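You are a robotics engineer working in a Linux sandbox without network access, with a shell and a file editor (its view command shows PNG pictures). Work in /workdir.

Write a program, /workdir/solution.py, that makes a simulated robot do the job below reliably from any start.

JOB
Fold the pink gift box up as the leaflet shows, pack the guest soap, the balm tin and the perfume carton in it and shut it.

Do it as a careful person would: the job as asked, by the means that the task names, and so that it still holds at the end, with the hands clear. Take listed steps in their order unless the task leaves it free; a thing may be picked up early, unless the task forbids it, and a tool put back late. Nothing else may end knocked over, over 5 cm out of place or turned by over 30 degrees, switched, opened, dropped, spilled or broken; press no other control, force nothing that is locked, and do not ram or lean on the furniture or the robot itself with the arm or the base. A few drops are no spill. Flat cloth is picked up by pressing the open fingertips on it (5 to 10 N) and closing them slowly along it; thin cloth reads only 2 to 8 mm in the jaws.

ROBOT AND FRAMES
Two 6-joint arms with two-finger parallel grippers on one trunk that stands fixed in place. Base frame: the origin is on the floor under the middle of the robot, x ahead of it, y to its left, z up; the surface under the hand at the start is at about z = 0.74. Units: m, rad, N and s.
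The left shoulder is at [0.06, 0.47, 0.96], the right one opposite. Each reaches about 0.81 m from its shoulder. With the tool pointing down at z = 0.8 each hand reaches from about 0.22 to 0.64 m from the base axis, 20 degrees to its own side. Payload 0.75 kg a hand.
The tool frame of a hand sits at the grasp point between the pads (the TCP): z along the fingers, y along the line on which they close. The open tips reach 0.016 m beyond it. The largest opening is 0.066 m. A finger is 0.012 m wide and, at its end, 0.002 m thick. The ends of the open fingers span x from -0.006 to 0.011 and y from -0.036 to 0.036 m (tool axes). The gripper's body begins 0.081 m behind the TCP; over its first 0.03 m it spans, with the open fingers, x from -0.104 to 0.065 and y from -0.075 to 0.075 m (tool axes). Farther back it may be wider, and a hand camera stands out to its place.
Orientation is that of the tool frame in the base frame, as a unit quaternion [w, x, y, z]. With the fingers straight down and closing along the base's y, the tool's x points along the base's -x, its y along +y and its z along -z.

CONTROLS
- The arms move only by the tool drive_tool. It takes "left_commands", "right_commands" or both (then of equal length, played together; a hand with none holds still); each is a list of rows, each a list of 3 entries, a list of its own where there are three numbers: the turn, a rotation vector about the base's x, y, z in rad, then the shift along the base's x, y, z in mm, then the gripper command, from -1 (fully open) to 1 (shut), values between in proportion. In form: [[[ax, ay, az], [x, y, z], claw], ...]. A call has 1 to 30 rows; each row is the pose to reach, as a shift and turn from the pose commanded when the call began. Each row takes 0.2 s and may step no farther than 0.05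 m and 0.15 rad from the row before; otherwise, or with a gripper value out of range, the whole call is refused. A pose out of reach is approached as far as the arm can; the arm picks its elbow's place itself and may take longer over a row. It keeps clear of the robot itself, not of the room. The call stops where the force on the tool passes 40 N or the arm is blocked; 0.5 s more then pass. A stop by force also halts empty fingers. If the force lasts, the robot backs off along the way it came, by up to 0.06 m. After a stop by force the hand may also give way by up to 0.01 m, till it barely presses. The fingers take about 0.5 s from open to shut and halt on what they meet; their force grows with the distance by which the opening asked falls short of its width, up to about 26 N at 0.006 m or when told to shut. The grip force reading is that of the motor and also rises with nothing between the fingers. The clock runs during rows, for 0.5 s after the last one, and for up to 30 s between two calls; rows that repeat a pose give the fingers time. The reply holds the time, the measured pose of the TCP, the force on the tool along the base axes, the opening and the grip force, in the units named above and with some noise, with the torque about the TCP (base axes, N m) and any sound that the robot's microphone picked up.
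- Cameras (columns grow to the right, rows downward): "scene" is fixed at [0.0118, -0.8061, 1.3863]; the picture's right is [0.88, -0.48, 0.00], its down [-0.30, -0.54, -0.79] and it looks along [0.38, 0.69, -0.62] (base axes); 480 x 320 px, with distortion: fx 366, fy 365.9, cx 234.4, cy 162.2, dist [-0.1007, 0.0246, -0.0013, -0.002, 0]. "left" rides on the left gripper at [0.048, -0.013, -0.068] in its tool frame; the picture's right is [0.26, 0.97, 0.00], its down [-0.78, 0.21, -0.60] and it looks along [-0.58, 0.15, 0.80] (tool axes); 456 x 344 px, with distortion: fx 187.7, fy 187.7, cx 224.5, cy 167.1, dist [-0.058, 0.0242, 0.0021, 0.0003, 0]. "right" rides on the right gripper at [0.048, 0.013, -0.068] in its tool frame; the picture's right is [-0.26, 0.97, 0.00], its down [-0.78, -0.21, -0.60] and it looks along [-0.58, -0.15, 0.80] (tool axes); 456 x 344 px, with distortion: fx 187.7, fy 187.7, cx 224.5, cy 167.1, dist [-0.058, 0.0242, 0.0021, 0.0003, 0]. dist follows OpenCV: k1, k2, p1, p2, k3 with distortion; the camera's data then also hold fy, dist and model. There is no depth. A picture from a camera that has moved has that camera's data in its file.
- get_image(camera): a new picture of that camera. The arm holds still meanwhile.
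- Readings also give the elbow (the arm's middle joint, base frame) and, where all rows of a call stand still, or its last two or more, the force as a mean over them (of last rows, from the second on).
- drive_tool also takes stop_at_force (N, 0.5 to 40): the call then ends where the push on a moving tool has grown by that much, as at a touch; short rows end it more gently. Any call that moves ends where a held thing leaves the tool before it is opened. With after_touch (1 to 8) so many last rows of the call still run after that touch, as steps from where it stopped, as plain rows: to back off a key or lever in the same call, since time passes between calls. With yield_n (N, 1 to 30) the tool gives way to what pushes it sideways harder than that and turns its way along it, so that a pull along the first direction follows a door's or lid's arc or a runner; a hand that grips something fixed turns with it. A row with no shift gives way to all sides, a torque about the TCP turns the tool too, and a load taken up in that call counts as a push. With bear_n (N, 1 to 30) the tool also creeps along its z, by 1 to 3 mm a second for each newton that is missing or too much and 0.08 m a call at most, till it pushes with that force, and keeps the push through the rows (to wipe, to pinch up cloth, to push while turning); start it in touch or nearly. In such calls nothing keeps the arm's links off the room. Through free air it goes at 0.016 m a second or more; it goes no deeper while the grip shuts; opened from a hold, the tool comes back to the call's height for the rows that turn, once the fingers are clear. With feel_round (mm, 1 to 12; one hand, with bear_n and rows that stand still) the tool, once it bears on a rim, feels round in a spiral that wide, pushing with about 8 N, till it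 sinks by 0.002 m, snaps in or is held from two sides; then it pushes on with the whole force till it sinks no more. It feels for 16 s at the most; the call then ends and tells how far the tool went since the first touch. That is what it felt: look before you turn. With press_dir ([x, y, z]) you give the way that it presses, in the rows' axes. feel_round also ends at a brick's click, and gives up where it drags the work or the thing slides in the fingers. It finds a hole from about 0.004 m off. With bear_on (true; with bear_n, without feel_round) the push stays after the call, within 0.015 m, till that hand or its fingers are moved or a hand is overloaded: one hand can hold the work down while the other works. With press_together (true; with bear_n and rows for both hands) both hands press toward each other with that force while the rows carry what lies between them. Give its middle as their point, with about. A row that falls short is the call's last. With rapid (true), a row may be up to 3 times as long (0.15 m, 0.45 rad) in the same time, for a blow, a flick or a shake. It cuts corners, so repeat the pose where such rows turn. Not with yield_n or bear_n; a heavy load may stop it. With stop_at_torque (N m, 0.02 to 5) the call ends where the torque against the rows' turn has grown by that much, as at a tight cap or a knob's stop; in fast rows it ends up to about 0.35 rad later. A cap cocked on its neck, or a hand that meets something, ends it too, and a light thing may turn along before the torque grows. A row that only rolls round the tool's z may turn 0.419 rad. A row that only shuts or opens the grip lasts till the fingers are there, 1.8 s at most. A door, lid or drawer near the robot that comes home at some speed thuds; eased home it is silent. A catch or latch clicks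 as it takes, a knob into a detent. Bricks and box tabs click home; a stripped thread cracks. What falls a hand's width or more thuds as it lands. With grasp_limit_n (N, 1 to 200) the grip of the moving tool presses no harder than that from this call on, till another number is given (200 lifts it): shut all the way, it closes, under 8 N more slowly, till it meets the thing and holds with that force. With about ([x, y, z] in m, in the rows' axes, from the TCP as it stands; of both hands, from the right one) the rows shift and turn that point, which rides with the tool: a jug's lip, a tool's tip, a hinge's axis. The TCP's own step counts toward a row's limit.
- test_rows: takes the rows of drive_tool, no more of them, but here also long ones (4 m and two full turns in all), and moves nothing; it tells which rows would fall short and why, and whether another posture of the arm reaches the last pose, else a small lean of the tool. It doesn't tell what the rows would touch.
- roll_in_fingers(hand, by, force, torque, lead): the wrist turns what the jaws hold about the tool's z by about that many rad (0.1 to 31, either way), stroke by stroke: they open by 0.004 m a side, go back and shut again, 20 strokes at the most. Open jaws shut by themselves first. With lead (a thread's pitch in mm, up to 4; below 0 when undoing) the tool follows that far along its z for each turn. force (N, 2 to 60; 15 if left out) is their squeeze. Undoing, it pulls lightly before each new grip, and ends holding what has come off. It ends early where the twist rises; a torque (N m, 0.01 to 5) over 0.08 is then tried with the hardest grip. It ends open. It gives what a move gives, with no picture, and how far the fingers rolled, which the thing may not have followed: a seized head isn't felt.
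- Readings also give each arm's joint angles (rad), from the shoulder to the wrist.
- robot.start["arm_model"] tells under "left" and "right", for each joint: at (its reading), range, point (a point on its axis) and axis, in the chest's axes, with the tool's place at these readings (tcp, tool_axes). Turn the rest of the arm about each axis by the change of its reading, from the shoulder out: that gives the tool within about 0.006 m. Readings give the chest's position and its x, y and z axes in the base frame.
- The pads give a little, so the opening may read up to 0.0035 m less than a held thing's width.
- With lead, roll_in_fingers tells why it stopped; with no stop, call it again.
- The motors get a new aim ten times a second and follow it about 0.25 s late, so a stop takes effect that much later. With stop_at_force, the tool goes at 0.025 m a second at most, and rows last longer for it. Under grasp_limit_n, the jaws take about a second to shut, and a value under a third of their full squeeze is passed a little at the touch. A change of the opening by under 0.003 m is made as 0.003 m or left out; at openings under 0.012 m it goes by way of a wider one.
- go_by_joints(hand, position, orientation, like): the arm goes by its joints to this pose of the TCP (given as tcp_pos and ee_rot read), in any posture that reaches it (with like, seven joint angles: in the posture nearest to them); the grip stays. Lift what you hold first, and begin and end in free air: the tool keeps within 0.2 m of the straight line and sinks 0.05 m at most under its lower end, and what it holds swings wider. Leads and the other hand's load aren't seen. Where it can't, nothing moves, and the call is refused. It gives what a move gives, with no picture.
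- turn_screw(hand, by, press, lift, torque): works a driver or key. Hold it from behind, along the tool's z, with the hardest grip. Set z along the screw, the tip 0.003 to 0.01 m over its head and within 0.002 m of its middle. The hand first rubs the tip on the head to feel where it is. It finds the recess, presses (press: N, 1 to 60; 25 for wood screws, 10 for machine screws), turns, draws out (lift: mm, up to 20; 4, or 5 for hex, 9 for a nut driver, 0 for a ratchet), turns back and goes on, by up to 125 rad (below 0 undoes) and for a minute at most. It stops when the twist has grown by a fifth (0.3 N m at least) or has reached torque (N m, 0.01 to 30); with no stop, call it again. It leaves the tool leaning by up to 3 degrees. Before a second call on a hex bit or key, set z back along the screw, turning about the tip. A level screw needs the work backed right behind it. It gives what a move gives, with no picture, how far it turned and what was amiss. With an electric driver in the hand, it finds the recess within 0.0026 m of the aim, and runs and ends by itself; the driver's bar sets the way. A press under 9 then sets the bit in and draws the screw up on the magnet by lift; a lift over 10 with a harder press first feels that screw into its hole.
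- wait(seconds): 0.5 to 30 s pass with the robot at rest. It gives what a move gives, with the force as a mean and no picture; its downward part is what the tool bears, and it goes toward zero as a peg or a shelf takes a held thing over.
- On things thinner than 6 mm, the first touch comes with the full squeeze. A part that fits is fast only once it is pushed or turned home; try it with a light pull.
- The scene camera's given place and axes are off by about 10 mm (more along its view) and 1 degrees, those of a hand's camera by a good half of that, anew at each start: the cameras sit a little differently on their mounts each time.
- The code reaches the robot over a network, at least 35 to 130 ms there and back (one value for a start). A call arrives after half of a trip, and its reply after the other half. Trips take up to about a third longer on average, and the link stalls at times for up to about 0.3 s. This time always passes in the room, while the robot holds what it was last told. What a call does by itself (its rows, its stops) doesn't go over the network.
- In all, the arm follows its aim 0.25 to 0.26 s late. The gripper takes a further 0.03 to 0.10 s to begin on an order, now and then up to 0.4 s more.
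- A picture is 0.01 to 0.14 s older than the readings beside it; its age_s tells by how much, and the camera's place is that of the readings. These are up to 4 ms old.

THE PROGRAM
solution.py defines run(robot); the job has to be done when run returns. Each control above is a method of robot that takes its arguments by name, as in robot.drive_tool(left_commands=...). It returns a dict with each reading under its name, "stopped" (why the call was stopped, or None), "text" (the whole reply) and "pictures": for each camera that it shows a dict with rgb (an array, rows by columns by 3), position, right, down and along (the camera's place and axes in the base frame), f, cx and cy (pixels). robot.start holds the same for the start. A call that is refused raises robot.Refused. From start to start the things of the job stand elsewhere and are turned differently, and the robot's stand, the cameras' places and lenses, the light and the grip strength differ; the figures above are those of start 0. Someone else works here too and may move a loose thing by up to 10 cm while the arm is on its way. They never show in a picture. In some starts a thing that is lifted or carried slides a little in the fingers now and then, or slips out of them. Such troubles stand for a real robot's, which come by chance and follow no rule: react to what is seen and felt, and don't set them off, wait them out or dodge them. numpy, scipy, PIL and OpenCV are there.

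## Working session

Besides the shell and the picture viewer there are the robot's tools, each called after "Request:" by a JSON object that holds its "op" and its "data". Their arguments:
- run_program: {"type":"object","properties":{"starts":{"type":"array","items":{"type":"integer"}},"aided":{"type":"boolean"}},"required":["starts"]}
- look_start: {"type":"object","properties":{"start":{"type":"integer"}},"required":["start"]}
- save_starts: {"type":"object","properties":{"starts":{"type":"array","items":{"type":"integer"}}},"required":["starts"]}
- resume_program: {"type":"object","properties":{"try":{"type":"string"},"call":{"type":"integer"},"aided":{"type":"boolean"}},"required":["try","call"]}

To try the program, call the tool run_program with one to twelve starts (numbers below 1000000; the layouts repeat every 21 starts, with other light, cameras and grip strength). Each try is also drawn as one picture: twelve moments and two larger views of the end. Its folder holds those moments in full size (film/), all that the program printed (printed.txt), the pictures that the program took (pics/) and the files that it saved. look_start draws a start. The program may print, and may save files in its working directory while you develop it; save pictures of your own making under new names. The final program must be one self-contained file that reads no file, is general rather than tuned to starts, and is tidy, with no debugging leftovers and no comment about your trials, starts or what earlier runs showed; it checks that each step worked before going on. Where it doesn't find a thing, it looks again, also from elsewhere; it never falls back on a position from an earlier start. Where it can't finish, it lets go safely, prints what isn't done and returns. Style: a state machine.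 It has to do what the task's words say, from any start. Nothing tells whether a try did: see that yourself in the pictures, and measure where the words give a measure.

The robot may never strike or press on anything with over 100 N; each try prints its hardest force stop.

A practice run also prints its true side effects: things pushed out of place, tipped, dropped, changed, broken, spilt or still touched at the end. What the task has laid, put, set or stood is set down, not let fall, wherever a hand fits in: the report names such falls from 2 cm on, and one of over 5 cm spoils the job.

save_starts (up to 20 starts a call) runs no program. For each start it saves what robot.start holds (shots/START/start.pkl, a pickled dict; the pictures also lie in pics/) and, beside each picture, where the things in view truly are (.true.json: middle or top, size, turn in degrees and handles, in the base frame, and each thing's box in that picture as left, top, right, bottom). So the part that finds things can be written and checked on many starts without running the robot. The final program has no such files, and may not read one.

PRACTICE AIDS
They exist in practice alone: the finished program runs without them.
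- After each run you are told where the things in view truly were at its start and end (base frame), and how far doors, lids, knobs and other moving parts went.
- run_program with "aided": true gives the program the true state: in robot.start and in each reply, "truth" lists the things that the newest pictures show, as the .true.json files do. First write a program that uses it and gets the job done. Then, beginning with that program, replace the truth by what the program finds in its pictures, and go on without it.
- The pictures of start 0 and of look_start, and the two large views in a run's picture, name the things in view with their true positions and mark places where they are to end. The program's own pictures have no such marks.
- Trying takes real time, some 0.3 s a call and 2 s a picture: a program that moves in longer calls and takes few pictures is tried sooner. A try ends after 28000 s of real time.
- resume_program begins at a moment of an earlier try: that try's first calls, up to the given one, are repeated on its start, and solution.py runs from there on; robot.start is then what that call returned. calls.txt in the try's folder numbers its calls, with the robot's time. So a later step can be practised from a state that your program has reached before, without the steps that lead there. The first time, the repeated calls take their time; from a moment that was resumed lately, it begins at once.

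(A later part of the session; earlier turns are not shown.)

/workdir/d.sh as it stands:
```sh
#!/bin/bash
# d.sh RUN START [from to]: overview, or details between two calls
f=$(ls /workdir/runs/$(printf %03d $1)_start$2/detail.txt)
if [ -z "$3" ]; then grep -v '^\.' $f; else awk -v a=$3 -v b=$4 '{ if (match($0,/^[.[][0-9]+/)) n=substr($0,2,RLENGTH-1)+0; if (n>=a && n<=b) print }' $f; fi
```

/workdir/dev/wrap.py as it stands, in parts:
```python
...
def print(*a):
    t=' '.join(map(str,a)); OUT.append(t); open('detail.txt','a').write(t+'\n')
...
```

Request:
{"op": "run_program", "data": {"starts": [0,1,3,8,11,14,17,4], "aided": true}}

```text
start 0: the program ran to its end; ended at 1041 s after 474 calls; force stops 0; side effects: none; picture: runs/056_start0/film.png
truly, at the start (base frame, m): pink gift box middle [0.307, -0.2, 0.741], turned -121.0 degrees; guest soap middle [0.366, 0.072, 0.749], turned 176.0 degrees; pink gift box inside top [0.308, -0.201, 0.743], turned -121.0 degrees; balm tin middle [0.474, -0.029, 0.749], turned 88.0 degrees; perfume carton middle [0.24, -0.457, 0.75], turned -96.0 degrees; pink gift box left front ear middle [0.294, -0.068, 0.741], turned to -0.0 degrees (shut 90.0, open 0.0); pink gift box left side middle [0.362, -0.108, 0.741], turned to 0.0 degrees (shut 90.0, open 0.0); pink gift box inner wall middle [0.2, -0.136, 0.741], turned to 0.0 degrees (shut 90.0, open 0.0); pink gift box wall top middle [0.22, -0.148, 0.741], turned to -0.0 degrees (shut 90.0, open 0.0); pink gift box front wall middle [0.24, -0.16, 0.741], turned to -0.0 degrees (shut 90.0, open 0.0); pink gift box left back ear middle [0.427, -0.148, 0.741], turned to 0.0 degrees (shut 90.0, open 0.0); pink gift box right back ear middle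 [0.317, -0.331, 0.741], turned to 0.0 degrees (shut 90.0, open 0.0); pink gift box back wall middle [0.373, -0.24, 0.741], turned to -0.0 degrees (shut 90.0, open 0.0); pink gift box right lid wing middle [0.387, -0.361, 0.741], turned to 0.0 degrees (shut 90.0, open 0.0); pink gift box right side middle [0.251, -0.292, 0.741], turned to 0.0 degrees (shut 90.0, open 0.0); pink gift box left lid wing middle [0.486, -0.195, 0.741], turned to 0.0 degrees (shut 90.0, open 0.0)
truly, at the end (base frame, m): pink gift box inside top [0.374, 0.006, 0.743], turned 0.0 degrees; pink gift box wall top middle [0.374, -0.05, 0.782], turned to 94.8 degrees (shut 90.0, open 0.0); pink gift box back wall middle [0.373, 0.062, 0.762], turned to 87.2 degrees (shut 90.0, open 0.0); pink gift box front wall middle [0.374, -0.053, 0.762], turned to 89.3 degrees (shut 90.0, open 0.0); pink gift box inner wall middle [0.374, -0.046, 0.762], turned to 84.2 degrees (shut 90.0, open 0.0); gift box leaflet middle [0.665, -0.314, 0.873], turned -99.0 degrees; pink gift box lid middle [0.374, 0.011, 0.779], turned to 96.4 degrees (shut 90.0, open 0.0); pink gift box left lid wing middle [0.292, 0.009, 0.764], turned to 91.0 degrees (shut 90.0, open 0.0)
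truly, parts that move: pink gift box left front ear turns from 90 (shut) to 0 (open) degrees: -0 at the start, -5.1 to 148 on the way, 89.5 at the end; pink gift box left side turns from 90 (shut) to 0 (open) degrees: 0 at the start, 0 to 137.9 on the way, 89.8 at the end; pink gift box inner wall turns from 90 (shut) to 0 (open) degrees: 0 at the start, -1.6 to 108.6 on the way, 84.2 at the end; pink gift box wall top turns from 90 (shut) to 0 (open) degrees: -0 at the start, -0 to 141.6 on the way, 94.8 at the end; pink gift box front wall turns from 90 (shut) to 0 (open) degrees: -0 at the start, -0.1 to 90.6 on the way, 89.3 at the end; pink gift box left back ear turns from 90 (shut) to 0 (open) degrees: 0 at the start, -5.1 to 172 on the way, 89.4 at the end; pink gift box right back ear turns from 90 (shut) to 0 (open) degrees: 0 at the start, -6.5 to 172 on the way, 89.4 at the end; pink gift box back wall turns from 90 (shut) to 0 (open) degrees: -0 at the start, -0.8 to 90.8 on the way, 87.2 at the end
[471] 1031.9 shut
calls 475 pics 136 cpu 14 clock 1040.5

start 1: the program ran to its end; ended at 553 s after 263 calls; force stops 0; side effects: none; picture: runs/056_start1/film.png
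truly, at the start (base frame, m): pink gift box middle [0.377, -0.181, 0.741], turned -81.0 degrees; guest soap middle [0.271, -0.019, 0.749], turned -133.0 degrees; pink gift box inside top [0.378, -0.181, 0.743], turned -81.0 degrees; balm tin middle [0.381, 0.03, 0.749], turned 21.0 degrees; perfume carton middle [0.543, -0.395, 0.75], turned 135.0 degrees; pink gift box left front ear middle [0.282, -0.088, 0.741], turned to -0.0 degrees (shut 90.0, open 0.0); pink gift box left side middle [0.36, -0.076, 0.741], turned to 0.0 degrees (shut 90.0, open 0.0); pink gift box left back ear middle [0.435, -0.064, 0.741], turned to 0.0 degrees (shut 90.0, open 0.0); pink gift box front wall middle [0.3, -0.194, 0.741], turned to -0.0 degrees (shut 90.0, open 0.0); pink gift box wall top middle [0.277, -0.198, 0.741], turned to -0.0 degrees (shut 90.0, open 0.0); pink gift box inner wall middle [0.254, -0.201, 0.741], turned to 0.0 degrees (shut 90.0, open 0.0); pink gift box left lid wing middle [0.511, -0.062, 0.741], turned to 0.0 degrees (shut 90.0, open 0.0); pink gift box right side middle [0.394, -0.287, 0.741], turned to 0.0 degrees (shut 90.0, open 0.0); pink gift box right back ear middle [0.469, -0.275, 0.741], turned to 0.0 degrees (shut 90.0, open 0.0); pink gift box back wall middle [0.453, -0.169, 0.741], turned to -0.0 degrees (shut 90.0, open 0.0); pink gift box right front ear middle [0.316, -0.3, 0.741], turned to -0.0 degrees (shut 90.0, open 0.0)
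truly, at the end (base frame, m): pink gift box middle [0.316, 0.019, 0.742], turned -83.0 degrees; guest soap middle [0.527, 0.324, 0.749], turned -90.0 degrees; pink gift box inside top [0.318, 0.019, 0.743], turned -83.0 degrees; balm tin middle [0.607, 0.243, 0.749], turned 76.0 degrees; perfume carton middle [0.543, -0.395, 0.75], turned 135.0 degrees; pink gift box left side middle [0.305, 0.111, 0.761], turned to 70.0 degrees (shut 90.0, open 0.0); pink gift box left back ear middle [0.381, 0.121, 0.761], turned to -0.9 degrees (shut 90.0, open 0.0); pink gift box left front ear middle [0.226, 0.102, 0.761], turned to -0.8 degrees (shut 90.0, open 0.0); pink gift box right side middle [0.328, -0.074, 0.761], turned to 70.9 degrees (shut 90.0, open 0.0); pink gift box right front ear middle [0.268, -0.057, 0.769], turned to 81.3 degrees (shut 90.0, open 0.0); pink gift box left lid wing middle [0.455, 0.133, 0.742], turned to 0.1 degrees (shut 90.0, open 0.0); pink gift box right back ear middle [0.381, -0.045, 0.768], turned to 81.4 degrees (shut 90.0, open 0.0)
truly, parts that move: pink gift box left front ear turns from 90 (shut) to 0 (open) degrees: -0 at the start, -4.8 to -0 on the way, -0.8 at the end; pink gift box left side turns from 90 (shut) to 0 (open) degrees: 0 at the start, 0 to 137.7 on the way, 70 at the end; pink gift box left back ear turns from 90 (shut) to 0 (open) degrees: 0 at the start, -4.7 to 0.1 on the way, -0.9 at the end; pink gift box front wall turns from 90 (shut) to 0 (open) degrees: -0 at the start, -0 to 2.5 on the way, 1.1 at the end; pink gift box wall top turns from 90 (shut) to 0 (open) degrees: -0 at the start, -0 to 0.1 on the way, 0.1 at the end; pink gift box inner wall turns from 90 (shut) to 0 (open) degrees: 0 at the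 start, 0 to 0 on the way, 0 at the end; pink gift box left lid wing turns from 90 (shut) to 0 (open) degrees: 0 at the start, 0 to 0.1 on the way, 0.1 at the end; pink gift box right side turns from 90 (shut) to 0 (open) degrees: 0 at the start, 0 to 138.2 on the way, 70.9 at the end
Not done: 9 tries failed at: folding the ears
calls 264 pics 80 cpu 9 clock 552.9

start 3: the program ran to its end; ended at 1136 s after 524 calls; force stops 0; side effects: none; picture: runs/056_start3/film.png
truly, at the start (base frame, m): pink gift box middle [0.411, -0.049, 0.741], turned 107.0 degrees; guest soap middle [0.396, 0.135, 0.749], turned -68.0 degrees; pink gift box inside top [0.41, -0.05, 0.743], turned 107.0 degrees; balm tin middle [0.52, 0.209, 0.749], turned 92.0 degrees; perfume carton middle [0.378, -0.267, 0.75], turned -158.0 degrees; pink gift box left back ear middle [0.371, -0.174, 0.741], turned to 0.0 degrees (shut 90.0, open 0.0); pink gift box left lid wing middle [0.296, -0.187, 0.741], turned to 0.0 degrees (shut 90.0, open 0.0); pink gift box left side middle [0.444, -0.152, 0.741], turned to 0.0 degrees (shut 90.0, open 0.0); pink gift box back wall middle [0.338, -0.073, 0.741], turned to -0.0 degrees (shut 90.0, open 0.0); pink gift box lid middle [0.269, -0.094, 0.741], turned to -0.0 degrees (shut 90.0, open 0.0); pink gift box left front ear middle [0.519, -0.128, 0.741], turned to -0.0 degrees (shut 90.0, open 0.0); pink gift box lid flap middle [0.205, -0.114, 0.741], turned to 0.0 degrees (shut 90.0, open 0.0); pink gift box front wall middle [0.485, -0.026, 0.741], turned to -0.0 degrees (shut 90.0, open 0.0); pink gift box wall top middle [0.508, -0.019, 0.741], turned to -0.0 degrees (shut 90.0, open 0.0); pink gift box right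 lid wing middle [0.238, -0.003, 0.741], turned to 0.0 degrees (shut 90.0, open 0.0); pink gift box right back ear middle [0.306, 0.03, 0.741], turned to 0.0 degrees (shut 90.0, open 0.0)
truly, at the end (base frame, m): pink gift box inside top [0.392, -0.017, 0.743], turned -1.0 degrees; pink gift box wall top middle [0.391, -0.072, 0.782], turned to 94.2 degrees (shut 90.0, open 0.0); pink gift box front wall middle [0.391, -0.076, 0.762], turned to 89.3 degrees (shut 90.0, open 0.0); pink gift box inner wall middle [0.391, -0.069, 0.762], turned to 84.8 degrees (shut 90.0, open 0.0); pink gift box left side middle [0.306, -0.017, 0.762], turned to 89.9 degrees (shut 90.0, open 0.0); pink gift box back wall middle [0.394, 0.038, 0.762], turned to 87.7 degrees (shut 90.0, open 0.0); pink gift box left lid wing middle [0.311, -0.012, 0.765], turned to 91.7 degrees (shut 90.0, open 0.0); pink gift box lid middle [0.393, -0.012, 0.78], turned to 95.1 degrees (shut 90.0, open 0.0)
truly, parts that move: pink gift box left back ear turns from 90 (shut) to 0 (open) degrees: 0 at the start, -7.3 to 172 on the way, 93.7 at the end; pink gift box left lid wing turns from 90 (shut) to 0 (open) degrees: 0 at the start, 0 to 172 on the way, 91.7 at the end; pink gift box left side turns from 90 (shut) to 0 (open) degrees: 0 at the start, 0 to 138.5 on the way, 89.9 at the end; pink gift box back wall turns from 90 (shut) to 0 (open) degrees: -0 at the start, -0.9 to 91.1 on the way, 87.7 at the end; pink gift box lid turns from 90 (shut) to 0 (open) degrees: -0 at the start, -0.3 to 95.1 on the way, 95.1 at the end; pink gift box left front ear turns from 90 (shut) to 0 (open) degrees: -0 at the start, -7.3 to 150.2 on the way, 89.5 at the end; pink gift box lid flap turns from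 90 (shut) to 0 (open) degrees: 0 at the start, 0 to 120.3 on the way, 84.4 at the end; pink gift box front wall turns from 90 (shut) to 0 (open) degrees: -0 at the start, -0.2 to 90.6 on the way, 89.3 at the end
[521] 1126.9 shut
calls 525 pics 150 cpu 16 clock 1135.8

start 8: the program ran to its end; ended at 921 s after 438 calls; force stops 0; side effects: none; picture: runs/056_start8/film.png
truly, at the start (base frame, m): pink gift box middle [0.401, -0.005, 0.741], turned -50.0 degrees; guest soap middle [0.307, 0.181, 0.749], turned -173.0 degrees; pink gift box inside top [0.402, -0.004, 0.743], turned -50.0 degrees; balm tin middle [0.448, 0.268, 0.749], turned 65.0 degrees; perfume carton middle [0.517, -0.375, 0.75], turned -164.0 degrees; pink gift box inner wall middle [0.305, -0.085, 0.741], turned to 0.0 degrees (shut 90.0, open 0.0); pink gift box wall top middle [0.323, -0.07, 0.741], turned to -0.0 degrees (shut 90.0, open 0.0); pink gift box front wall middle [0.341, -0.055, 0.741], turned to -0.0 degrees (shut 90.0, open 0.0); pink gift box right front ear middle [0.409, -0.138, 0.741], turned to -0.0 degrees (shut 90.0, open 0.0); pink gift box left side middle [0.332, 0.077, 0.741], turned to 0.0 degrees (shut 90.0, open 0.0); pink gift box left back ear middle [0.391, 0.126, 0.741], turned to 0.0 degrees (shut 90.0, open 0.0); pink gift box right side middle [0.469, -0.088, 0.741], turned to 0.0 degrees (shut 90.0, open 0.0); pink gift box left front ear middle [0.271, 0.026, 0.741], turned to -0.0 degrees (shut 90.0, open 0.0); pink gift box left lid wing middle [0.455, 0.166, 0.741], turned to 0.0 degrees (shut 90.0, open 0.0); pink gift box back wall middle [0.46, 0.044, 0.741], turned to -0.0 degrees (shut 90.0, open 0.0); pink gift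 box right back ear middle [0.528, -0.038, 0.741], turned to 0.0 degrees (shut 90.0, open 0.0)
truly, at the end (base frame, m): pink gift box middle [0.402, -0.033, 0.742], turned 0.0 degrees; guest soap middle [0.285, 0.339, 0.749], turned 135.0 degrees; pink gift box inside top [0.402, -0.031, 0.743], turned 0.0 degrees; balm tin middle [0.524, 0.295, 0.749], turned 85.0 degrees; perfume carton middle [0.517, -0.375, 0.75], turned -164.0 degrees; pink gift box lid flap middle [0.402, 0.184, 0.742], turned to 0.1 degrees (shut 90.0, open 0.0); pink gift box left lid wing middle [0.32, 0.119, 0.756], turned to 90.5 degrees (shut 90.0, open 0.0); pink gift box wall top middle [0.402, -0.086, 0.783], turned to 81.4 degrees (shut 90.0, open 0.0); pink gift box lid middle [0.402, 0.116, 0.742], turned to -0.0 degrees (shut 90.0, open 0.0); pink gift box front wall middle [0.402, -0.09, 0.762], turned to 89.3 degrees (shut 90.0, open 0.0); pink gift box inner wall middle [0.402, -0.083, 0.763], turned to 97.5 degrees (shut 90.0, open 0.0); pink gift box right lid wing middle [0.484, 0.119, 0.756], turned to 89.7 degrees (shut 90.0, open 0.0); pink gift box left side middle [0.315, -0.033, 0.762], turned to 89.3 degrees (shut 90.0, open 0.0); pink gift box left back ear middle [0.339, 0.019, 0.762], turned to 92.7 degrees (shut 90.0, open 0.0)
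truly, parts that move: pink gift box inner wall turns from 90 (shut) to 0 (open) degrees: 0 at the start, 0 to 107.9 on the way, 97.5 at the end; pink gift box wall top turns from 90 (shut) to 0 (open) degrees: -0 at the start, -0 to 137.7 on the way, 81.4 at the end; pink gift box front wall turns from 90 (shut) to 0 (open) degrees: -0 at the start, -0.1 to 89.8 on the way, 89.3 at the end; pink gift box right front ear turns from 90 (shut) to 0 (open) degrees: -0 at the start, -5 to 151.8 on the way, 89.5 at the end; pink gift box left side turns from 90 (shut) to 0 (open) degrees: 0 at the start, 0 to 137 on the way, 89.3 at the end; pink gift box left back ear turns from 90 (shut) to 0 (open) degrees: 0 at the start, -4.3 to 172 on the way, 92.7 at the end; pink gift box right side turns from 90 (shut) to 0 (open) degrees: 0 at the start, 0 to 137.7 on the way, 89.5 at the end; pink gift box left front ear turns from 90 (shut) to 0 (open) degrees: -0 at the start, -4.3 to 143.4 on the way, 89.5 at the end
Not done: 5 tries failed at: folding the flap
calls 439 pics 123 cpu 14 clock 921.2

start 11: the program ran to its end; ended at 969 s after 457 calls; force stops 1, the hardest at 40 N; side effects: none; picture: runs/056_start11/film.png
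truly, at the start (base frame, m): pink gift box middle [0.414, -0.12, 0.741], turned -56.0 degrees; guest soap middle [0.321, 0.024, 0.749], turned 132.0 degrees; pink gift box inside top [0.415, -0.119, 0.743], turned -56.0 degrees; balm tin middle [0.455, 0.135, 0.749], turned 161.0 degrees; perfume carton middle [0.522, -0.318, 0.75], turned 24.0 degrees; pink gift box left back ear middle [0.417, 0.011, 0.741], turned to 0.0 degrees (shut 90.0, open 0.0); pink gift box left side middle [0.353, -0.032, 0.741], turned to 0.0 degrees (shut 90.0, open 0.0); pink gift box right front ear middle [0.408, -0.253, 0.741], turned to -0.0 degrees (shut 90.0, open 0.0); pink gift box left lid wing middle [0.485, 0.045, 0.741], turned to 0.0 degrees (shut 90.0, open 0.0); pink gift box left front ear middle [0.288, -0.076, 0.741], turned to -0.0 degrees (shut 90.0, open 0.0); pink gift box right side middle [0.474, -0.209, 0.741], turned to 0.0 degrees (shut 90.0, open 0.0); pink gift box back wall middle [0.478, -0.077, 0.741], turned to -0.0 degrees (shut 90.0, open 0.0); pink gift box right back ear middle [0.537, -0.166, 0.741], turned to 0.0 degrees (shut 90.0, open 0.0); pink gift box lid middle [0.537, -0.037, 0.741], turned to -0.0 degrees (shut 90.0, open 0.0); pink gift box wall top middle [0.33, -0.177, 0.741], turned to -0.0 degrees (shut 90.0, open 0.0); pink gift box front wall middle [0.349, -0.164, 0.741], turned to -0.0 degrees (shut 90.0, open 0.0)
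truly, at the end (base frame, m): pink gift box inside top [0.385, 0.002, 0.743], turned 0.0 degrees; pink gift box wall top middle [0.385, -0.053, 0.782], turned to 94.9 degrees (shut 90.0, open 0.0); pink gift box front wall middle [0.385, -0.057, 0.762], turned to 89.3 degrees (shut 90.0, open 0.0); pink gift box inner wall middle [0.385, -0.05, 0.762], turned to 84.0 degrees (shut 90.0, open 0.0); pink gift box back wall middle [0.385, 0.058, 0.762], turned to 87.2 degrees (shut 90.0, open 0.0); pink gift box lid flap middle [0.385, -0.045, 0.76], turned to 82.9 degrees (shut 90.0, open 0.0)
truly, parts that move: pink gift box left back ear turns from 90 (shut) to 0 (open) degrees: 0 at the start, -7.3 to 172 on the way, 89.4 at the end; pink gift box left side turns from 90 (shut) to 0 (open) degrees: 0 at the start, 0 to 139.2 on the way, 89.8 at the end; pink gift box right front ear turns from 90 (shut) to 0 (open) degrees: -0 at the start, -5.2 to 150.6 on the way, 89.5 at the end; pink gift box left lid wing turns from 90 (shut) to 0 (open) degrees: 0 at the start, 0 to 172 on the way, 90.6 at the end; pink gift box left front ear turns from 90 (shut) to 0 (open) degrees: -0 at the start, -7.3 to 148 on the way, 89.5 at the end; pink gift box right side turns from 90 (shut) to 0 (open) degrees: 0 at the start, 0 to 137.9 on the way, 89.8 at the end; pink gift box back wall turns from 90 (shut) to 0 (open) degrees: -0 at the start, -0.7 to 90.8 on the way, 87.2 at the end; pink gift box right back ear turns from 90 (shut) to 0 (open) degrees: 0 at the start, -5.2 to 172 on the way, 89.4 at the end
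[454] 960.8 shut
calls 458 pics 131 cpu 14 clock 968.9

start 14: the program ran to its end; ended at 445 s after 226 calls; force stops 0; side effects: none; picture: runs/056_start14/film.png
truly, at the start (base frame, m): pink gift box middle [0.419, -0.063, 0.741], turned 161.0 degrees; guest soap middle [0.231, 0.039, 0.749], turned -166.0 degrees; pink gift box inside top [0.419, -0.065, 0.743], turned 161.0 degrees; balm tin middle [0.286, 0.112, 0.749], turned -3.0 degrees; perfume carton middle [0.533, -0.25, 0.75], turned -52.0 degrees; pink gift box lid flap middle [0.349, -0.268, 0.741], turned to 0.0 degrees (shut 90.0, open 0.0); pink gift box lid middle [0.371, -0.205, 0.741], turned to 0.0 degrees (shut 90.0, open 0.0); pink gift box left lid wing middle [0.462, -0.238, 0.741], turned to 0.0 degrees (shut 90.0, open 0.0); pink gift box right front ear middle [0.344, 0.046, 0.741], turned to -0.0 degrees (shut 90.0, open 0.0); pink gift box back wall middle [0.394, -0.136, 0.741], turned to -0.0 degrees (shut 90.0, open 0.0); pink gift box right side middle [0.318, -0.028, 0.741], turned to 0.0 degrees (shut 90.0, open 0.0); pink gift box left back ear middle [0.496, -0.17, 0.741], turned to 0.0 degrees (shut 90.0, open 0.0); pink gift box right lid wing middle [0.279, -0.175, 0.741], turned to 0.0 degrees (shut 90.0, open 0.0); pink gift box right back ear middle [0.294, -0.101, 0.741], turned to 0.0 degrees (shut 90.0, open 0.0); pink gift box front wall middle [0.445, 0.01, 0.741], turned to -0.0 degrees (shut 90.0, open 0.0); pink gift box wall top middle [0.452, 0.032, 0.741], turned to -0.0 degrees (shut 90.0, open 0.0)
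truly, at the end (base frame, m): pink gift box middle [0.409, 0.02, 0.742], turned 111.0 degrees; guest soap middle [0.296, 0.406, 0.749], turned -176.0 degrees; pink gift box inside top [0.408, 0.019, 0.743], turned 111.0 degrees; balm tin middle [0.393, 0.366, 0.749], turned 92.0 degrees; perfume carton middle [0.533, -0.25, 0.75], turned -52.0 degrees; pink gift box left lid wing middle [0.302, -0.124, 0.742], turned to 0.1 degrees (shut 90.0, open 0.0); pink gift box left back ear middle [0.371, -0.095, 0.761], turned to -1.0 degrees (shut 90.0, open 0.0); pink gift box right side middle [0.376, 0.107, 0.761], turned to 70.2 degrees (shut 90.0, open 0.0); pink gift box right back ear middle [0.33, 0.066, 0.769], turned to 78.3 degrees (shut 90.0, open 0.0); pink gift box right front ear middle [0.44, 0.106, 0.769], turned to 76.8 degrees (shut 90.0, open 0.0); pink gift box lid flap middle [0.207, -0.057, 0.742], turned to 0.0 degrees (shut 90.0, open 0.0); pink gift box left side middle [0.443, -0.068, 0.761], turned to 69.3 degrees (shut 90.0, open 0.0); pink gift box right lid wing middle [0.233, 0.057, 0.742], turned to 0.1 degrees (shut 90.0, open 0.0); pink gift box lid middle [0.27, -0.033, 0.742], turned to 0.2 degrees (shut 90.0, open 0.0)
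truly, parts that move: pink gift box lid flap turns from 90 (shut) to 0 (open) degrees: 0 at the start, 0 to 0 on the way, 0 at the end; pink gift box lid turns from 90 (shut) to 0 (open) degrees: 0 at the start, 0 to 0.2 on the way, 0.2 at the end; pink gift box left lid wing turns from 90 (shut) to 0 (open) degrees: 0 at the start, 0 to 0.1 on the way, 0.1 at the end; pink gift box right front ear turns from 90 (shut) to 0 (open) degrees: -0 at the start, -3 to 148.2 on the way, 76.8 at the end; pink gift box back wall turns from 90 (shut) to 0 (open) degrees: -0 at the start, -0.9 to 1.1 on the way, -0.2 at the end; pink gift box right side turns from 90 (shut) to 0 (open) degrees: 0 at the start, 0 to 136.5 on the way, 70.2 at the end; pink gift box left back ear turns from 90 (shut) to 0 (open) degrees: 0 at the start, -1.8 to 0.1 on the way, -1 at the end; pink gift box right lid wing turns from 90 (shut) to 0 (open) degrees: 0 at the start, 0 to 0.1 on the way, 0.1 at the end
Not done: 9 tries failed at: folding the ears
calls 227 pics 75 cpu 9 clock 445.0

start 17: the program ran to its end; ended at 1098 s after 502 calls; force stops 1, the hardest at 40 N; side effects: none; picture: runs/056_start17/film.png
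truly, at the start (base frame, m): pink gift box middle [0.455, -0.096, 0.741], turned -146.0 degrees; guest soap middle [0.324, 0.155, 0.749], turned 69.0 degrees; pink gift box inside top [0.456, -0.097, 0.743], turned -146.0 degrees; balm tin middle [0.494, 0.18, 0.749], turned -11.0 degrees; perfume carton middle [0.256, -0.245, 0.75], turned 131.0 degrees; pink gift box right back ear middle [0.41, -0.219, 0.741], turned to 0.0 degrees (shut 90.0, open 0.0); pink gift box right side middle [0.366, -0.156, 0.741], turned to 0.0 degrees (shut 90.0, open 0.0); pink gift box right lid wing middle [0.46, -0.276, 0.741], turned to 0.0 degrees (shut 90.0, open 0.0); pink gift box right front ear middle [0.322, -0.091, 0.741], turned to -0.0 degrees (shut 90.0, open 0.0); pink gift box back wall middle [0.498, -0.16, 0.741], turned to -0.0 degrees (shut 90.0, open 0.0); pink gift box lid middle [0.539, -0.219, 0.741], turned to -0.0 degrees (shut 90.0, open 0.0); pink gift box front wall middle [0.411, -0.032, 0.741], turned to -0.0 degrees (shut 90.0, open 0.0); pink gift box inner wall middle [0.385, 0.007, 0.741], turned to 0.0 degrees (shut 90.0, open 0.0); pink gift box wall top middle [0.398, -0.012, 0.741], turned to -0.0 degrees (shut 90.0, open 0.0); pink gift box lid flap middle [0.577, -0.275, 0.741], turned to 0.0 degrees (shut 90.0, open 0.0); pink gift box left front ear middle [0.499, 0.029, 0.741], turned to -0.0 degrees (shut 90.0, open 0.0)
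truly, at the end (base frame, m): pink gift box inside top [0.396, -0.019, 0.743], turned -2.0 degrees; pink gift box wall top middle [0.394, -0.074, 0.782], turned to 92.3 degrees (shut 90.0, open 0.0); pink gift box front wall middle [0.394, -0.078, 0.762], turned to 89.3 degrees (shut 90.0, open 0.0); pink gift box inner wall middle [0.394, -0.07, 0.762], turned to 86.7 degrees (shut 90.0, open 0.0); pink gift box lid flap middle [0.394, -0.066, 0.762], turned to 84.4 degrees (shut 90.0, open 0.0); pink gift box back wall middle [0.398, 0.037, 0.762], turned to 87.5 degrees (shut 90.0, open 0.0); pink gift box left side middle [0.31, -0.017, 0.762], turned to 89.9 degrees (shut 90.0, open 0.0); pink gift box left lid wing middle [0.315, -0.012, 0.765], turned to 91.6 degrees (shut 90.0, open 0.0)
truly, parts that move: pink gift box right back ear turns from 90 (shut) to 0 (open) degrees: 0 at the start, -5.3 to 172 on the way, 92 at the end; pink gift box right side turns from 90 (shut) to 0 (open) degrees: 0 at the start, 0 to 137.9 on the way, 89.9 at the end; pink gift box right lid wing turns from 90 (shut) to 0 (open) degrees: 0 at the start, 0 to 172 on the way, 91.9 at the end; pink gift box right front ear turns from 90 (shut) to 0 (open) degrees: -0 at the start, -5.4 to 149.4 on the way, 89.5 at the end; pink gift box back wall turns from 90 (shut) to 0 (open) degrees: -0 at the start, -0.7 to 91 on the way, 87.5 at the end; pink gift box lid turns from 90 (shut) to 0 (open) degrees: -0 at the start, -0.4 to 95.1 on the way, 95.1 at the end; pink gift box front wall turns from 90 (shut) to 0 (open) degrees: -0 at the start, -0.2 to 92.5 on the way, 89.3 at the end; pink gift box inner wall turns from 90 (shut) to 0 (open) degrees: 0 at the start, 0 to 106.8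 on the way, 86.7 at the end
[499] 1089.4 shut
calls 503 pics 137 cpu 16 clock 1098.0

start 4: the program ran to its end; ended at 1046 s after 488 calls; force stops 1, the hardest at 46 N; side effects: none; picture: runs/056_start4/film.png
truly, at the start (base frame, m): pink gift box middle [0.335, -0.02, 0.741], turned -82.0 degrees; guest soap middle [0.371, 0.145, 0.749], turned 83.0 degrees; pink gift box inside top [0.337, -0.02, 0.743], turned -82.0 degrees; balm tin middle [0.466, 0.21, 0.749], turned -129.0 degrees; perfume carton middle [0.295, -0.228, 0.75], turned -50.0 degrees; pink gift box right side middle [0.351, -0.126, 0.741], turned to 0.0 degrees (shut 90.0, open 0.0); pink gift box right back ear middle [0.427, -0.114, 0.741], turned to 0.0 degrees (shut 90.0, open 0.0); pink gift box right front ear middle [0.273, -0.137, 0.741], turned to -0.0 degrees (shut 90.0, open 0.0); pink gift box right lid wing middle [0.5, -0.093, 0.741], turned to 0.0 degrees (shut 90.0, open 0.0); pink gift box back wall middle [0.412, -0.009, 0.741], turned to -0.0 degrees (shut 90.0, open 0.0); pink gift box front wall middle [0.259, -0.031, 0.741], turned to -0.0 degrees (shut 90.0, open 0.0); pink gift box left back ear middle [0.395, 0.097, 0.741], turned to 0.0 degrees (shut 90.0, open 0.0); pink gift box lid middle [0.483, 0.002, 0.741], turned to -0.0 degrees (shut 90.0, open 0.0); pink gift box wall top middle [0.235, -0.035, 0.741], turned to -0.0 degrees (shut 90.0, open 0.0); pink gift box left side middle [0.32, 0.086, 0.741], turned to 0.0 degrees (shut 90.0, open 0.0); pink gift box inner wall middle [0.212, -0.038, 0.741], turned to 0.0 degrees (shut 90.0, open 0.0)
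truly, at the end (base frame, m): pink gift box inside top [0.382, -0.015, 0.743], turned 0.0 degrees; pink gift box wall top middle [0.382, -0.07, 0.782], turned to 94.3 degrees (shut 90.0, open 0.0); pink gift box front wall middle [0.382, -0.073, 0.762], turned to 89.3 degrees (shut 90.0, open 0.0); pink gift box inner wall middle [0.382, -0.066, 0.762], turned to 84.7 degrees (shut 90.0, open 0.0); pink gift box back wall middle [0.382, 0.041, 0.762], turned to 87.2 degrees (shut 90.0, open 0.0); pink gift box left side middle [0.296, -0.016, 0.762], turned to 89.8 degrees (shut 90.0, open 0.0); pink gift box left lid wing middle [0.3, -0.011, 0.765], turned to 90.8 degrees (shut 90.0, open 0.0)
truly, parts that move: pink gift box right side turns from 90 (shut) to 0 (open) degrees: 0 at the start, 0 to 137.4 on the way, 89.9 at the end; pink gift box right back ear turns from 90 (shut) to 0 (open) degrees: 0 at the start, -4.2 to 172 on the way, 89.3 at the end; pink gift box right front ear turns from 90 (shut) to 0 (open) degrees: -0 at the start, -4.3 to 150 on the way, 89.5 at the end; pink gift box right lid wing turns from 90 (shut) to 0 (open) degrees: 0 at the start, 0 to 172 on the way, 90.1 at the end; pink gift box back wall turns from 90 (shut) to 0 (open) degrees: -0 at the start, -0.7 to 90.7 on the way, 87.2 at the end; pink gift box front wall turns from 90 (shut) to 0 (open) degrees: -0 at the start, -0.2 to 90.5 on the way, 89.3 at the end; pink gift box left back ear turns from 90 (shut) to 0 (open) degrees: 0 at the start, -6.8 to 172 on the way, 89.3 at the end; pink gift box lid turns from 90 (shut) to 0 (open) degrees: -0 at the start, -0.4 to 96.5 on the way, 96.2 at the end
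[485] 1037.6 shut
calls 489 pics 138 cpu 15 clock 1046.3
```

```bash
cd /workdir; for s in 0 1 3 8 11 14 17 4; do echo "== $s"; ./d.sh 56 $s | awk '/^\[/{l=$1} /Trouble|STOP|BERTH|EXC/{print l, $0}' | cut -c1-170; done
```

```text
== 0
[405]   BERTH 0.8627954779033916 [327.8   7.2   0.8] [331.8   9.2  -0.7]
[419]   BERTH 0.9418663092645334 [420.1  12.    0.1] [421.6  10.    0.1]
[433]   BERTH 0.9841168996188056 [381.    7.3  44.3] [376.   10.3  50.3]
== 1
[169] Trouble at 'ears': left hand out of reach, approached as far as the arm can
[182] Trouble at 'ears': left hand out of reach, approached as far as the arm can
[195] Trouble at 'ears': left hand out of reach, approached as far as the arm can
[208] Trouble at 'ears': left hand out of reach, approached as far as the arm can
[221] Trouble at 'ears': left hand out of reach, approached as far as the arm can
[234] Trouble at 'ears': left hand out of reach, approached as far as the arm can
[247] Trouble at 'ears': left hand out of reach, approached as far as the arm can
== 3
[172] Trouble at 'ears': the right hand can't reach [531. -70.  39.]
[183] Trouble at 'ears': the right hand can't reach [528. -60.  41.]
[194] Trouble at 'ears': the right hand can't reach [528. -63.  41.]
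[205] Trouble at 'ears': the right hand can't reach [526. -66.  41.]
[216] Trouble at 'ears': the right hand can't reach [519. -56.  44.]
[440] Trouble at 'pack': the guest soap isn't in the fingers
[453]   BERTH 0.887276458516564 [352.7  -9.4  -0.8] [356.2 -10.9  -0.8]
[469]   BERTH 0.843969511283814 [444.  -11.4  -0.5] [445.  -12.4  -0.5]
[483]   BERTH 0.9811214426599042 [398.2 -11.9  52.6] [399.2 -11.9  49.6]
== 8
[296] Trouble at 'wings': the edge of the ('wing', 1) slipped off the finger
[365] Trouble at 'flap': the edge of the flap slipped off the finger
[379] Trouble at 'flap': the edge of the flap slipped off the finger
[393] Trouble at 'flap': the edge of the flap slipped off the finger
[407] Trouble at 'flap': the edge of the flap slipped off the finger
[421] Trouble at 'flap': the edge of the flap slipped off the finger
== 11
[219]    STOP stopped in row 3 (right hand): the held thing left the tool; the commanded pose is now the measured one ['roll:1718', 'work:1307', 'go:1303', 'move:1927']
[307]    STOP stopped in row 4 (left hand): the force on the tool passed its limit at 40 N (the readings are from after the  ['lever:1582', 'work:1307', 'go:1303', 'move:
[307] Trouble at 'wings': stopped in row 4 (left hand): the force on the tool passed its limit at 40 N (the readings are from after the stop); the commanded pose is now t
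[387]   BERTH 0.8841914788616548 [340.9   2.2  -1.5] [343.9   5.7  -0.7]
[401]   BERTH 0.8321327904791732 [435.6   6.2   0.5] [436.6   5.2  -0.2]
[416]   BERTH 0.9639071899169293 [392.4   4.8  63.3] [390.9   5.3  49.8]
== 14
[174] Trouble at 'ears': the right hand can't reach [535. -45.  98.]
[181] Trouble at 'ears': the right hand can't reach [534. -45.  98.]
[188] Trouble at 'ears': the right hand can't reach [534. -45.  98.]
[195] Trouble at 'ears': the right hand can't reach [534. -44.  98.]
[202] Trouble at 'ears': the right hand can't reach [534. -44.  98.]
[209] Trouble at 'ears': the right hand can't reach [534. -45.  98.]
[216] Trouble at 'ears': the right hand can't reach [534. -45.  98.]
== 17
[235]    STOP stopped in row 7 (right hand): the force on the tool passed its limit at 40 N (the readings are from after the ['lock:1729', 'work:1307', 'go:1303', 'move:1
[235] Trouble at 'front': stopped in row 7 (right hand): the force on the tool passed its limit at 40 N (the readings are from after the stop); the commanded pose is now 
[419]    STOP stopped in row 8 (left hand): the held thing left the tool; the commanded pose is now the measured one ['pack:1802', 'put:1489', 'go:1303', 'move:1927']
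[419] Trouble at 'pack': stopped in row 8 (left hand): the held thing left the tool; the commanded pose is now the measured one
[433]   BERTH 0.8534376918354819 [355.1  -8.1  -2. ] [357.1  -9.1  -1.3]
[447]   BERTH 0.8567497103128621 [448.2 -11.3  -1.2] [447.7 -12.3  -1.2]
[461]   BERTH 0.989524348810872 [402.1 -11.9  50.4] [402.1 -10.9  48.9]
== 4
[232]    STOP stopped in row 3 (right hand): the held thing left the tool; the commanded pose is now the measured one ['roll:1718', 'work:1307', 'go:1303', 'move:1927']
[322]    STOP stopped in row 8 (left hand): the force on the tool passed its limit at 46 N (the readings are from after the  ['lever:1580', 'work:1307', 'go:1303', 'move:
[322] Trouble at 'wings': stopped in row 8 (left hand): the force on the tool passed its limit at 46 N (the readings are from after the stop); the commanded pose is now t
[334] Trouble at 'wings': the edge of the ('wing', -1) slipped off the finger
[419]   BERTH 0.8779624499846107 [339.5  -7.7   1. ] [344.   -6.2  -0.5]
[433]   BERTH 0.8877916129955632 [435.3  -6.2  -1.6] [433.3  -5.7  -0.1]
[447]   BERTH 0.9868157065061622 [391.6  -8.5  42.7] [389.6  -6.5  50.2]
```

```bash
cd /workdir && ./d.sh 56 1 92 182 | grep '@=\|^\[' | cut -c1-150; echo; ./d.sh 56 14 108 175 | grep '@=\|^\[' | cut -c1-150
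```

```text
[102] 184.8 sides
.107 lever:1585 r[105.6 4.1 25.1] e[-2. 1.6 0.1] w54.4 | @=(330,31,-91) s+=9
.109 lever:1580 r[99.2 3.1 2.4] e[-0.9 0.6 1.1] w53.2 | @=(330,32,-91)
.110 lever:1582 r[94.5 3.7 15.6] e[-2.8 1.2 -0. ] w46.8 | @=(330,31,-91) s+=46
.111 lever:1585 r[104.3 4.7 24.1] e[0.8 2.2 -1.2] w62.4 | @=(331,34,-91) s+=19
[125] 235.4 sides
.128 lever:1580 l[-110.3 2.6 2.2] e[-6.2 0.1 0.9] w45.6 | @=(331,35,-91)
.129 lever:1582 l[-106. 2.7 11.3] e[-3.4 0.2 -0.1] w40.8 | @=(330,35,-91) s-=24
.130 lever:1585 l[-105.7 5.9 26.9] e[1.8 3.4 1.9] w54.4 | @=(331,32,-91) s-=8
.132 lever:1580 l[-103.3 3.6 2. ] e[-3.2 1.1 0.7] w52.4 | @=(331,34,-92)
.133 lever:1582 l[-99. 3.5 14.4] e[-1.8 1. -1.2] w46.8 | @=(330,34,-92) s-=44
.134 lever:1585 l[-103.2 6.1 25. ] e[0.3 3.6 -0.2] w62.4 | @=(331,31,-91) s-=17
[148] 286.5 sides
[148] 286.5 ears
.151 fold_ear:1636 r[93.4 -96.9 21.7] e[-0.2 -0.1 -0.6] w1.6 | @=(331,30,-91) tilt=1 s+=78
.153 fold_ear:1638 r[74.1 -13.5 25.3] e[-0.1 -0.5 -0.7] w1.6 | @=(331,30,-93) tilt=0 s+=81 fe+=157
.154 fold_ear:1641 r[49.6 -43.1 29.1] e[0.8 -0.4 -1.4] w1.6 | @=(331,28,-93) fe+=103
[159] 316.0 ears
.161 fold_ear:1636 r[92.5 95.8 20.9] e[-0.2 -1. -1.8] w1.6 | @=(330,27,-92) tilt=1 s+=78
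.163 fold_ear:1638 r[78.9 11.7 28.6] e[-2.6 0.9 3.9] w1.6 | @=(315,19,-83) tilt=2 front=2 s+=81 be+=155
.164 fold_ear:1641 r[50.3 44.5 30.4] e[1.5 1.7 -0.1] w2.0 | @=(316,18,-83) tilt=1 be+=94
.165 fold_ear:1643 r[50.2 44.9 89. ] e[1.4 2.1 -1.5] w36.0 | @=(316,19,-83) tilt=0 s+=71 be+=81
[169] 340.2 ears
[173] 349.4 recover
[182] 368.7 ears

.112 lever:1585 l[106.2 -4.8 25.2] e[-1.3 -2.3 0.3] w54.2 | @=(395,-12,101) s+=6
.115 lever:1582 l[96.6 -3.7 14.2] e[-0.6 -1.2 -1.4] w46.8 | @=(395,-11,101) s+=43
.116 lever:1585 l[103.3 -3.1 24.6] e[-0.3 -0.6 -0.6] w62.3 | @=(396,-14,101) s+=16
[130] 246.1 sides
.133 lever:1580 r[-105.3 -1.8 1.4] e[-1.2 0.7 0.1] w43.7 | @=(397,-15,101)
.134 lever:1582 r[-103.6 -2.2 10.5] e[-0.9 0.3 -0.9] w42.5 | @=(397,-14,101) s-=25
.135 lever:1585 r[-108.8 -2.8 22.9] e[-1.2 -0.3 -2.1] w53.9 | @=(396,-13,101) s-=8
.137 lever:1580 r[-103.5 -4.2 1.4] e[-3.4 -1.7 0.1] w53.9 | @=(396,-12,101)
.139 lever:1585 r[-106. -4.3 23.6] e[-2.4 -1.8 -1.6] w61.7 | @=(396,-10,102) s-=10
.150 look:1354 r[-105.9 91.1 176.8] e[0.6 1.7 3.5] w65.7 l[80.2 53.6 173.8] e[1.1 -0.7 1. ] w66.0 | @=(397,-10,102)
[153] 297.1 sides
[153] 297.1 ears
.155 fold_ear:1636 l[96.5 -98.5 20.4] e[2.2 -1.7 -1.7] w1.9 | @=(394,-8,101) tilt=1 s+=77 fe+=-3
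.157 fold_ear:1638 l[72.3 -11.5 26.8] e[-1.9 1.5 0.8] w1.9 | @=(383,-3,92) s+=81 fe+=148
.158 fold_ear:1641 l[49.7 -44.5 30.1] e[0.9 -1.7 -0.4] w1.9 | @=(386,-1,94) tilt=0 fe+=96
.159 fold_ear:1643 l[49.5 -43.2 87. ] e[0.8 -0.4 -3.5] w35.7 | @=(386,0,95) s+=69 fe+=77
[163] 320.7 ears
.166 fold_ear:1636 l[93.4 97.3 21.9] e[0.4 0.5 -0.7] w1.9 | @=(387,3,96) tilt=1 s+=76
.168 fold_ear:1638 l[78.2 10.7 29.4] e[-3.2 -0. 4.7] w1.9 | @=(410,19,111) tilt=3 front=3 s+=84 be+=151
.169 fold_ear:1641 l[48.7 42.5 30.4] e[-0.1 -0.3 -0.1] w1.9 | @=(409,20,111) tilt=0 front=1 s+=81 be+=88
[174] 349.4 ears
[174] 349.4 recover
```

```bash
cd /workdir && ./d.sh 56 8 | grep CAL; ./d.sh 56 8 0 392 | grep 'lever:158[02]' | cut -c1-150; echo; ./d.sh 56 11 307 330 | grep 'lever\|STOP' | cut -c1-120; echo;  ./d.sh 56 4 322 360 | grep 'lever\|STOP' | cut -c1-120; sed -n 1570,1590p runs/056_start4/solution.py
```

```text
  CAL [12] 1.73 [-0.7  1.4  0.5] [-1.4 -0.1 -0.6  4.  -0.4  2.6] [ 1.7 -0.5  0.6 -2.9  1.2  0.1]
  CAL [12, 14] 1.31 [1.9 7.7 0.1] [-1.3 -0.4  0.2  4.7 -1.3  2. ] [ 2.  -0.8  0.9 -2.8  1.4  0.5]
.110 lever:1580 r[105.9 3.2 2. ] e[1.8 0.7 0.7] w44.5 | @=(392,-19,-87)
.111 lever:1582 r[104.3 3.4 10.9] e[1.6 0.9 -0.5] w43.3 | s+=26
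.114 lever:1580 r[101.1 3.5 2. ] e[1. 1. 0.7] w54.0 | @=(392,-16,-87)
.115 lever:1582 r[95.8 3.4 14.3] e[-1.5 0.9 -1.2] w47.5 | @=(392,-17,-87) s+=43
.133 lever:1580 l[-109.3 3.6 1.6] e[-5.2 1.1 0.3] w45.8 | @=(392,-15,-87)
.134 lever:1582 l[-105.2 4.3 11.5] e[-2.5 1.8 0.1] w42.0 | @=(392,-14,-87) s-=25
.137 lever:1580 l[-105. 3.4 1.6] e[-4.9 0.9 0.3] w53.6 | @=(392,-16,-87)
.138 lever:1582 l[-98.8 4.7 14. ] e[-1.6 2.2 -1.5] w46.4 | @=(392,-16,-88) s-=41
.208 lever:1580 r[3.6 -123.4 1.9] e[1.1 -3.3 0.6] w43.3 | @=(393,-8,0) front=0
.209 lever:1582 r[2.7 -121.2 11.4] e[0.2 -2.7 -0.4] w42.6 | top=12 inner=16
.212 lever:1580 r[3.8 -118.9 2. ] e[1.3 -2.3 0.7] w49.1 | @=(393,-6,0)
.213 lever:1582 r[4.1 -115.2 15.3] e[1.6 -1.6 -0.3] w46.8 | top=22 inner=16
.299 lever:1580 l[100.7 150. 1.3] e[5.2 0.5 -0. ] w37.0 | @=(449,6,89)
.300 lever:1582 l[89.8 149.5 5.6] e[-4.6 0. -4.4] w10.5 | @=(448,8,89)
.313 lever:1580 l[99.2 149. 1.6] e[3.6 -0.5 0.3] w35.5 | @=(446,6,90)
.314 lever:1582 l[96.9 148.4 8.6] e[2.5 -1.1 -1.3] w31.9 | @=(446,7,90) w+=25
.317 lever:1580 l[96.6 148.8 1. ] e[5. -0.7 -0.3] w44.3 | @=(447,4,90)
.318 lever:1582 l[90.4 148.1 11.4] e[1.2 -1.4 -2.3] w35.5 | w+=39
.336 lever:1580 r[-96.5 149.6 1.7] e[-0.9 0.1 0.5] w36.3 | @=(448,3,90)
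.337 lever:1582 r[-94.5 149.6 9.5] e[-0.1 0.1 -0.4] w34.7 | w-=28
.340 lever:1580 r[-93.1 148.3 1.8] e[-1.5 -1.2 0.5] w44.1 |
.341 lever:1582 r[-88.8 148.8 11.7] e[0.4 -0.7 -2. ] w38.2 | w-=49
.368 lever:1580 l[2.5 220.5 1.9] e[0. 6.7 0.6] w35.9 | @=(400,-28,0)
.369 lever:1582 l[2.3 207.4 5.4] e[-0.2 -5.2 -4.5] w4.0 | @=(399,-25,0)
.382 lever:1580 l[2.6 220. 1.4] e[0.1 6.2 0.1] w35.5 | @=(397,-27,0)
.383 lever:1582 l[2.9 209.4 5.7] e[0.4 -3.2 -4.2] w10.3 | @=(397,-26,0) flap=2

.309 lever:1579 l[-96.4 158.1 3.8] e[2.8 -1.2 1.2] w45.7 |
.310 lever:1580 l[-100.8 159.6 3.9] e[-5.1 0.3 1.1] w37.3 | @=(298,-1,-88)
   STOP stopped in row 4 (left hand): the force on the tool passed its limit at 40 N (the readings are from after the  [
.311 lever:1582 l[-99.2 160. 3.3] e[-0. -0. 0.] w35.8 |
.322 lever:1579 l[-98.6 159.1 4.4] e[0.6 -0.2 1.9] w45.5 |
.323 lever:1580 l[-103.1 160. 3.6] e[-7.4 0.7 0.7] w36.0 | @=(297,-3,-90)
.324 lever:1582 l[-99.6 160.9 10.3] e[-5.8 1.6 -1.1] w31.6 | w-=25
.325 lever:1585 l[-101.8 160.4 23.8] e[-2.8 1.1 -2.4] w46.0 | @=(298,-5,-90) w-=9
.326 lever:1579 l[-95.9 159.9 4.6] e[-0.7 0.6 2.1] w53.0 |
.327 lever:1580 l[-98.2 160.1 4.2] e[-6.5 0.8 1.4] w44.3 | @=(298,-4,-90)
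.328 lever:1582 l[-93.3 160.3 12.6] e[-4.3 1. -1.7] w37.3 | @=(298,-3,-90) w-=40
.329 lever:1585 l[-96.3 162.6 27.6] e[-1.3 3.3 1.1] w54.1 | @=(299,-6,-90) w-=16

.324 lever:1579 l[-96.3 157.6 4.1] e[2.9 -1.8 1.5] w46.0 |
   STOP stopped in row 8 (left hand): the force on the tool passed its limit at 46 N (the readings are from after the  [
.325 lever:1580 l[-100.6 157.8 4. ] e[0. -0. 0.] w36.7 | @=(295,-3,-89)
.336 lever:1579 l[-97.7 158.5 4.6] e[1.5 -0.8 2.1] w45.6 |
.337 lever:1580 l[-101.2 159.2 4.2] e[-5.5 -0.1 1.4] w37.0 | @=(295,-4,-89)
.338 lever:1582 l[-98.4 160.3 11.9] e[-4.5 0.9 0.4] w31.7 | @=(295,-3,-89) w-=23
.339 lever:1585 l[-100.6 160.2 24.1] e[-1.6 0.8 -2.2] w46.2 | @=(297,-6,-90) w-=7
.340 lever:1579 l[-96.4 160.3 4.2] e[-1.3 0.9 1.6] w52.7 |
.341 lever:1580 l[-98.6 162.2 3.7] e[-6.9 2.9 0.9] w44.9 | @=(297,-5,-90)
.342 lever:1582 l[-85.9 159.7 9.3] e[2.6 0.3 -5.7] w13.0 | @=(293,0,-90)
.343 lever:1585 l[-97.3 160.4 25.9] e[-2.3 1.1 -0.6] w54.2 | @=(297,-8,-90) w-=5
.354 lever:1579 l[-99.2 157.9 4.5] e[-0. -1.4 1.9] w46.0 |
.355 lever:1580 l[-103.1 158.1 3.2] e[-7.3 -1.2 0.4] w37.6 | @=(297,-7,-90)
.356 lever:1582 l[-98. 159.1 11.4] e[-4.1 -0.2 0. ] w31.1 | @=(297,-6,-90) w-=26
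.357 lever:1585 l[-100.1 161.1 25.8] e[-1.2 1.7 -0.4] w45.6 | @=(298,-9,-91) w-=9
.358 lever:1579 l[-97. 160.2 4.4] e[-1.8 0.9 1.8] w53.8 |
.359 lever:1580 l[-100.8 161.8 3.5] e[-9.1 2.5 0.6] w44.7 | @=(299,-8,-90)
.360 lever:1582 l[-93.5 162.4 13.4] e[-4.6 3. -1. ] w35.1 | @=(299,-7,-90) w-=33
        level = np.degrees(3.3 / width)

        def pressing(tilt, opening=0):
            pose = leaf.lever(arm, inset, tilt, max(width, opening))
            return pose.opened(opening).pushing(z=-PRESS)

        while self.room.margin(arm, pressing(-lift).at(self.box.place)) < 8 and lift > 18:
            lift -= 2
        down = leaf.lever(arm, inset, level, width + 7)
        self.work(arm, *[down.raised(20)] * 2, down, down.pushing(z=-4), step=8)
        self.work(arm, *[pressing(level, width - 3).pushing(z=-4)] * 3, pressing(level, width - 3),
                  grasp_limit_n=EDGE_GRIP)
        self.work(arm, pressing(level, width - 3), *map(pressing, np.linspace(level, -lift, 8)))
        held = arm.width > leaf.depth - 12
        free = pressing(-4, width + 7)
        self.work(arm, pressing(-4), free, free, free, free.pushing(), free.pushing().raised(20))
        if not held:
            raise Trouble(f"the edge of the {leaf.name} slipped off the finger")

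    def swing(self, arm, leaf, angle, radius=0.7, extra=0, last_tilt=25):
        """Slip a fingertip under a prised panel and fold it over by an angle; it springs back."""
```

```bash
cd /workdir && cat > t.py <<'E'
import re,glob,sys
for run in sys.argv[1:]:
  for f in sorted(glob.glob(f'runs/{run}_start*/detail.txt')):
    ls=[l for l in open(f) if ' lever:' in l]
    if not ls: continue
    n0=min(int(re.search(r'lever:(\d+)',l)[1]) for l in ls); out={'r':[],'l':[]}
    G=[]
    for l in ls:
        n=int(re.search(r'lever:(\d+)',l)[1])
        m=re.search(r' ([rl])\[(.*?)\] e\[(.*?)\] w([\d.]+)',l)
        if n==n0: G.append([])
        G[-1].append((m[1],[float(x) for x in m[2].split()],[float(x) for x in m[3].split()],float(m[4])))
    for g in G:
        if len(g)<2: continue
        h,p,e,w=g[1]; k=0 if abs(p[0])>50 else 1
        kind='SW'[p[1]>100] if k==0 else 'TF'[p[1]>0]
        first=g[0][3]<{'S':58,'W':50,'T':55,'F':50}[kind]
        if first: out[h].append(f"{kind}{e[k]*(1 if p[k]>0 else -1):.0f}{'!' if len(g)<4 else 'x' if g[-2][3]<22 else ''}")
    print(f.split('/')[1],'R:',*out['r'],' L:',*out['l'])
E
python3 t.py 051 053 056
```

```text
051_start7 R: T-0  L:
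053_start13 R: S-0 S1 T-1 W0  L: S1 S-1 S-0 W-1x W-1 F1x F0x F1
053_start2 R: S1 T1 W2  L: S-0 W0 F1x F1x F0
053_start4 R: S0 T2 W-0  L: S-1x S-2x S-0 W-3x W-3 F-3x F-2x F-3
056_start0 R: S1 T3 W5  L: S2 W5 F5
056_start1 R: S-0  L: S6
056_start11 R: S2 T3 W4  L: S3 W5! W7 F3
056_start14 R: S1  L: S1
056_start17 R: S2 T2 W5  L: S5 W5 F6
056_start3 R: S5 T6 W6  L: S3 W6 F5
056_start4 R: S2 T3 W6  L: S2 W-0! W6 W7 F4
056_start8 R: S2 T3 W1  L: S5 W5x W4 F7x F6x F6x F6x F5x
```

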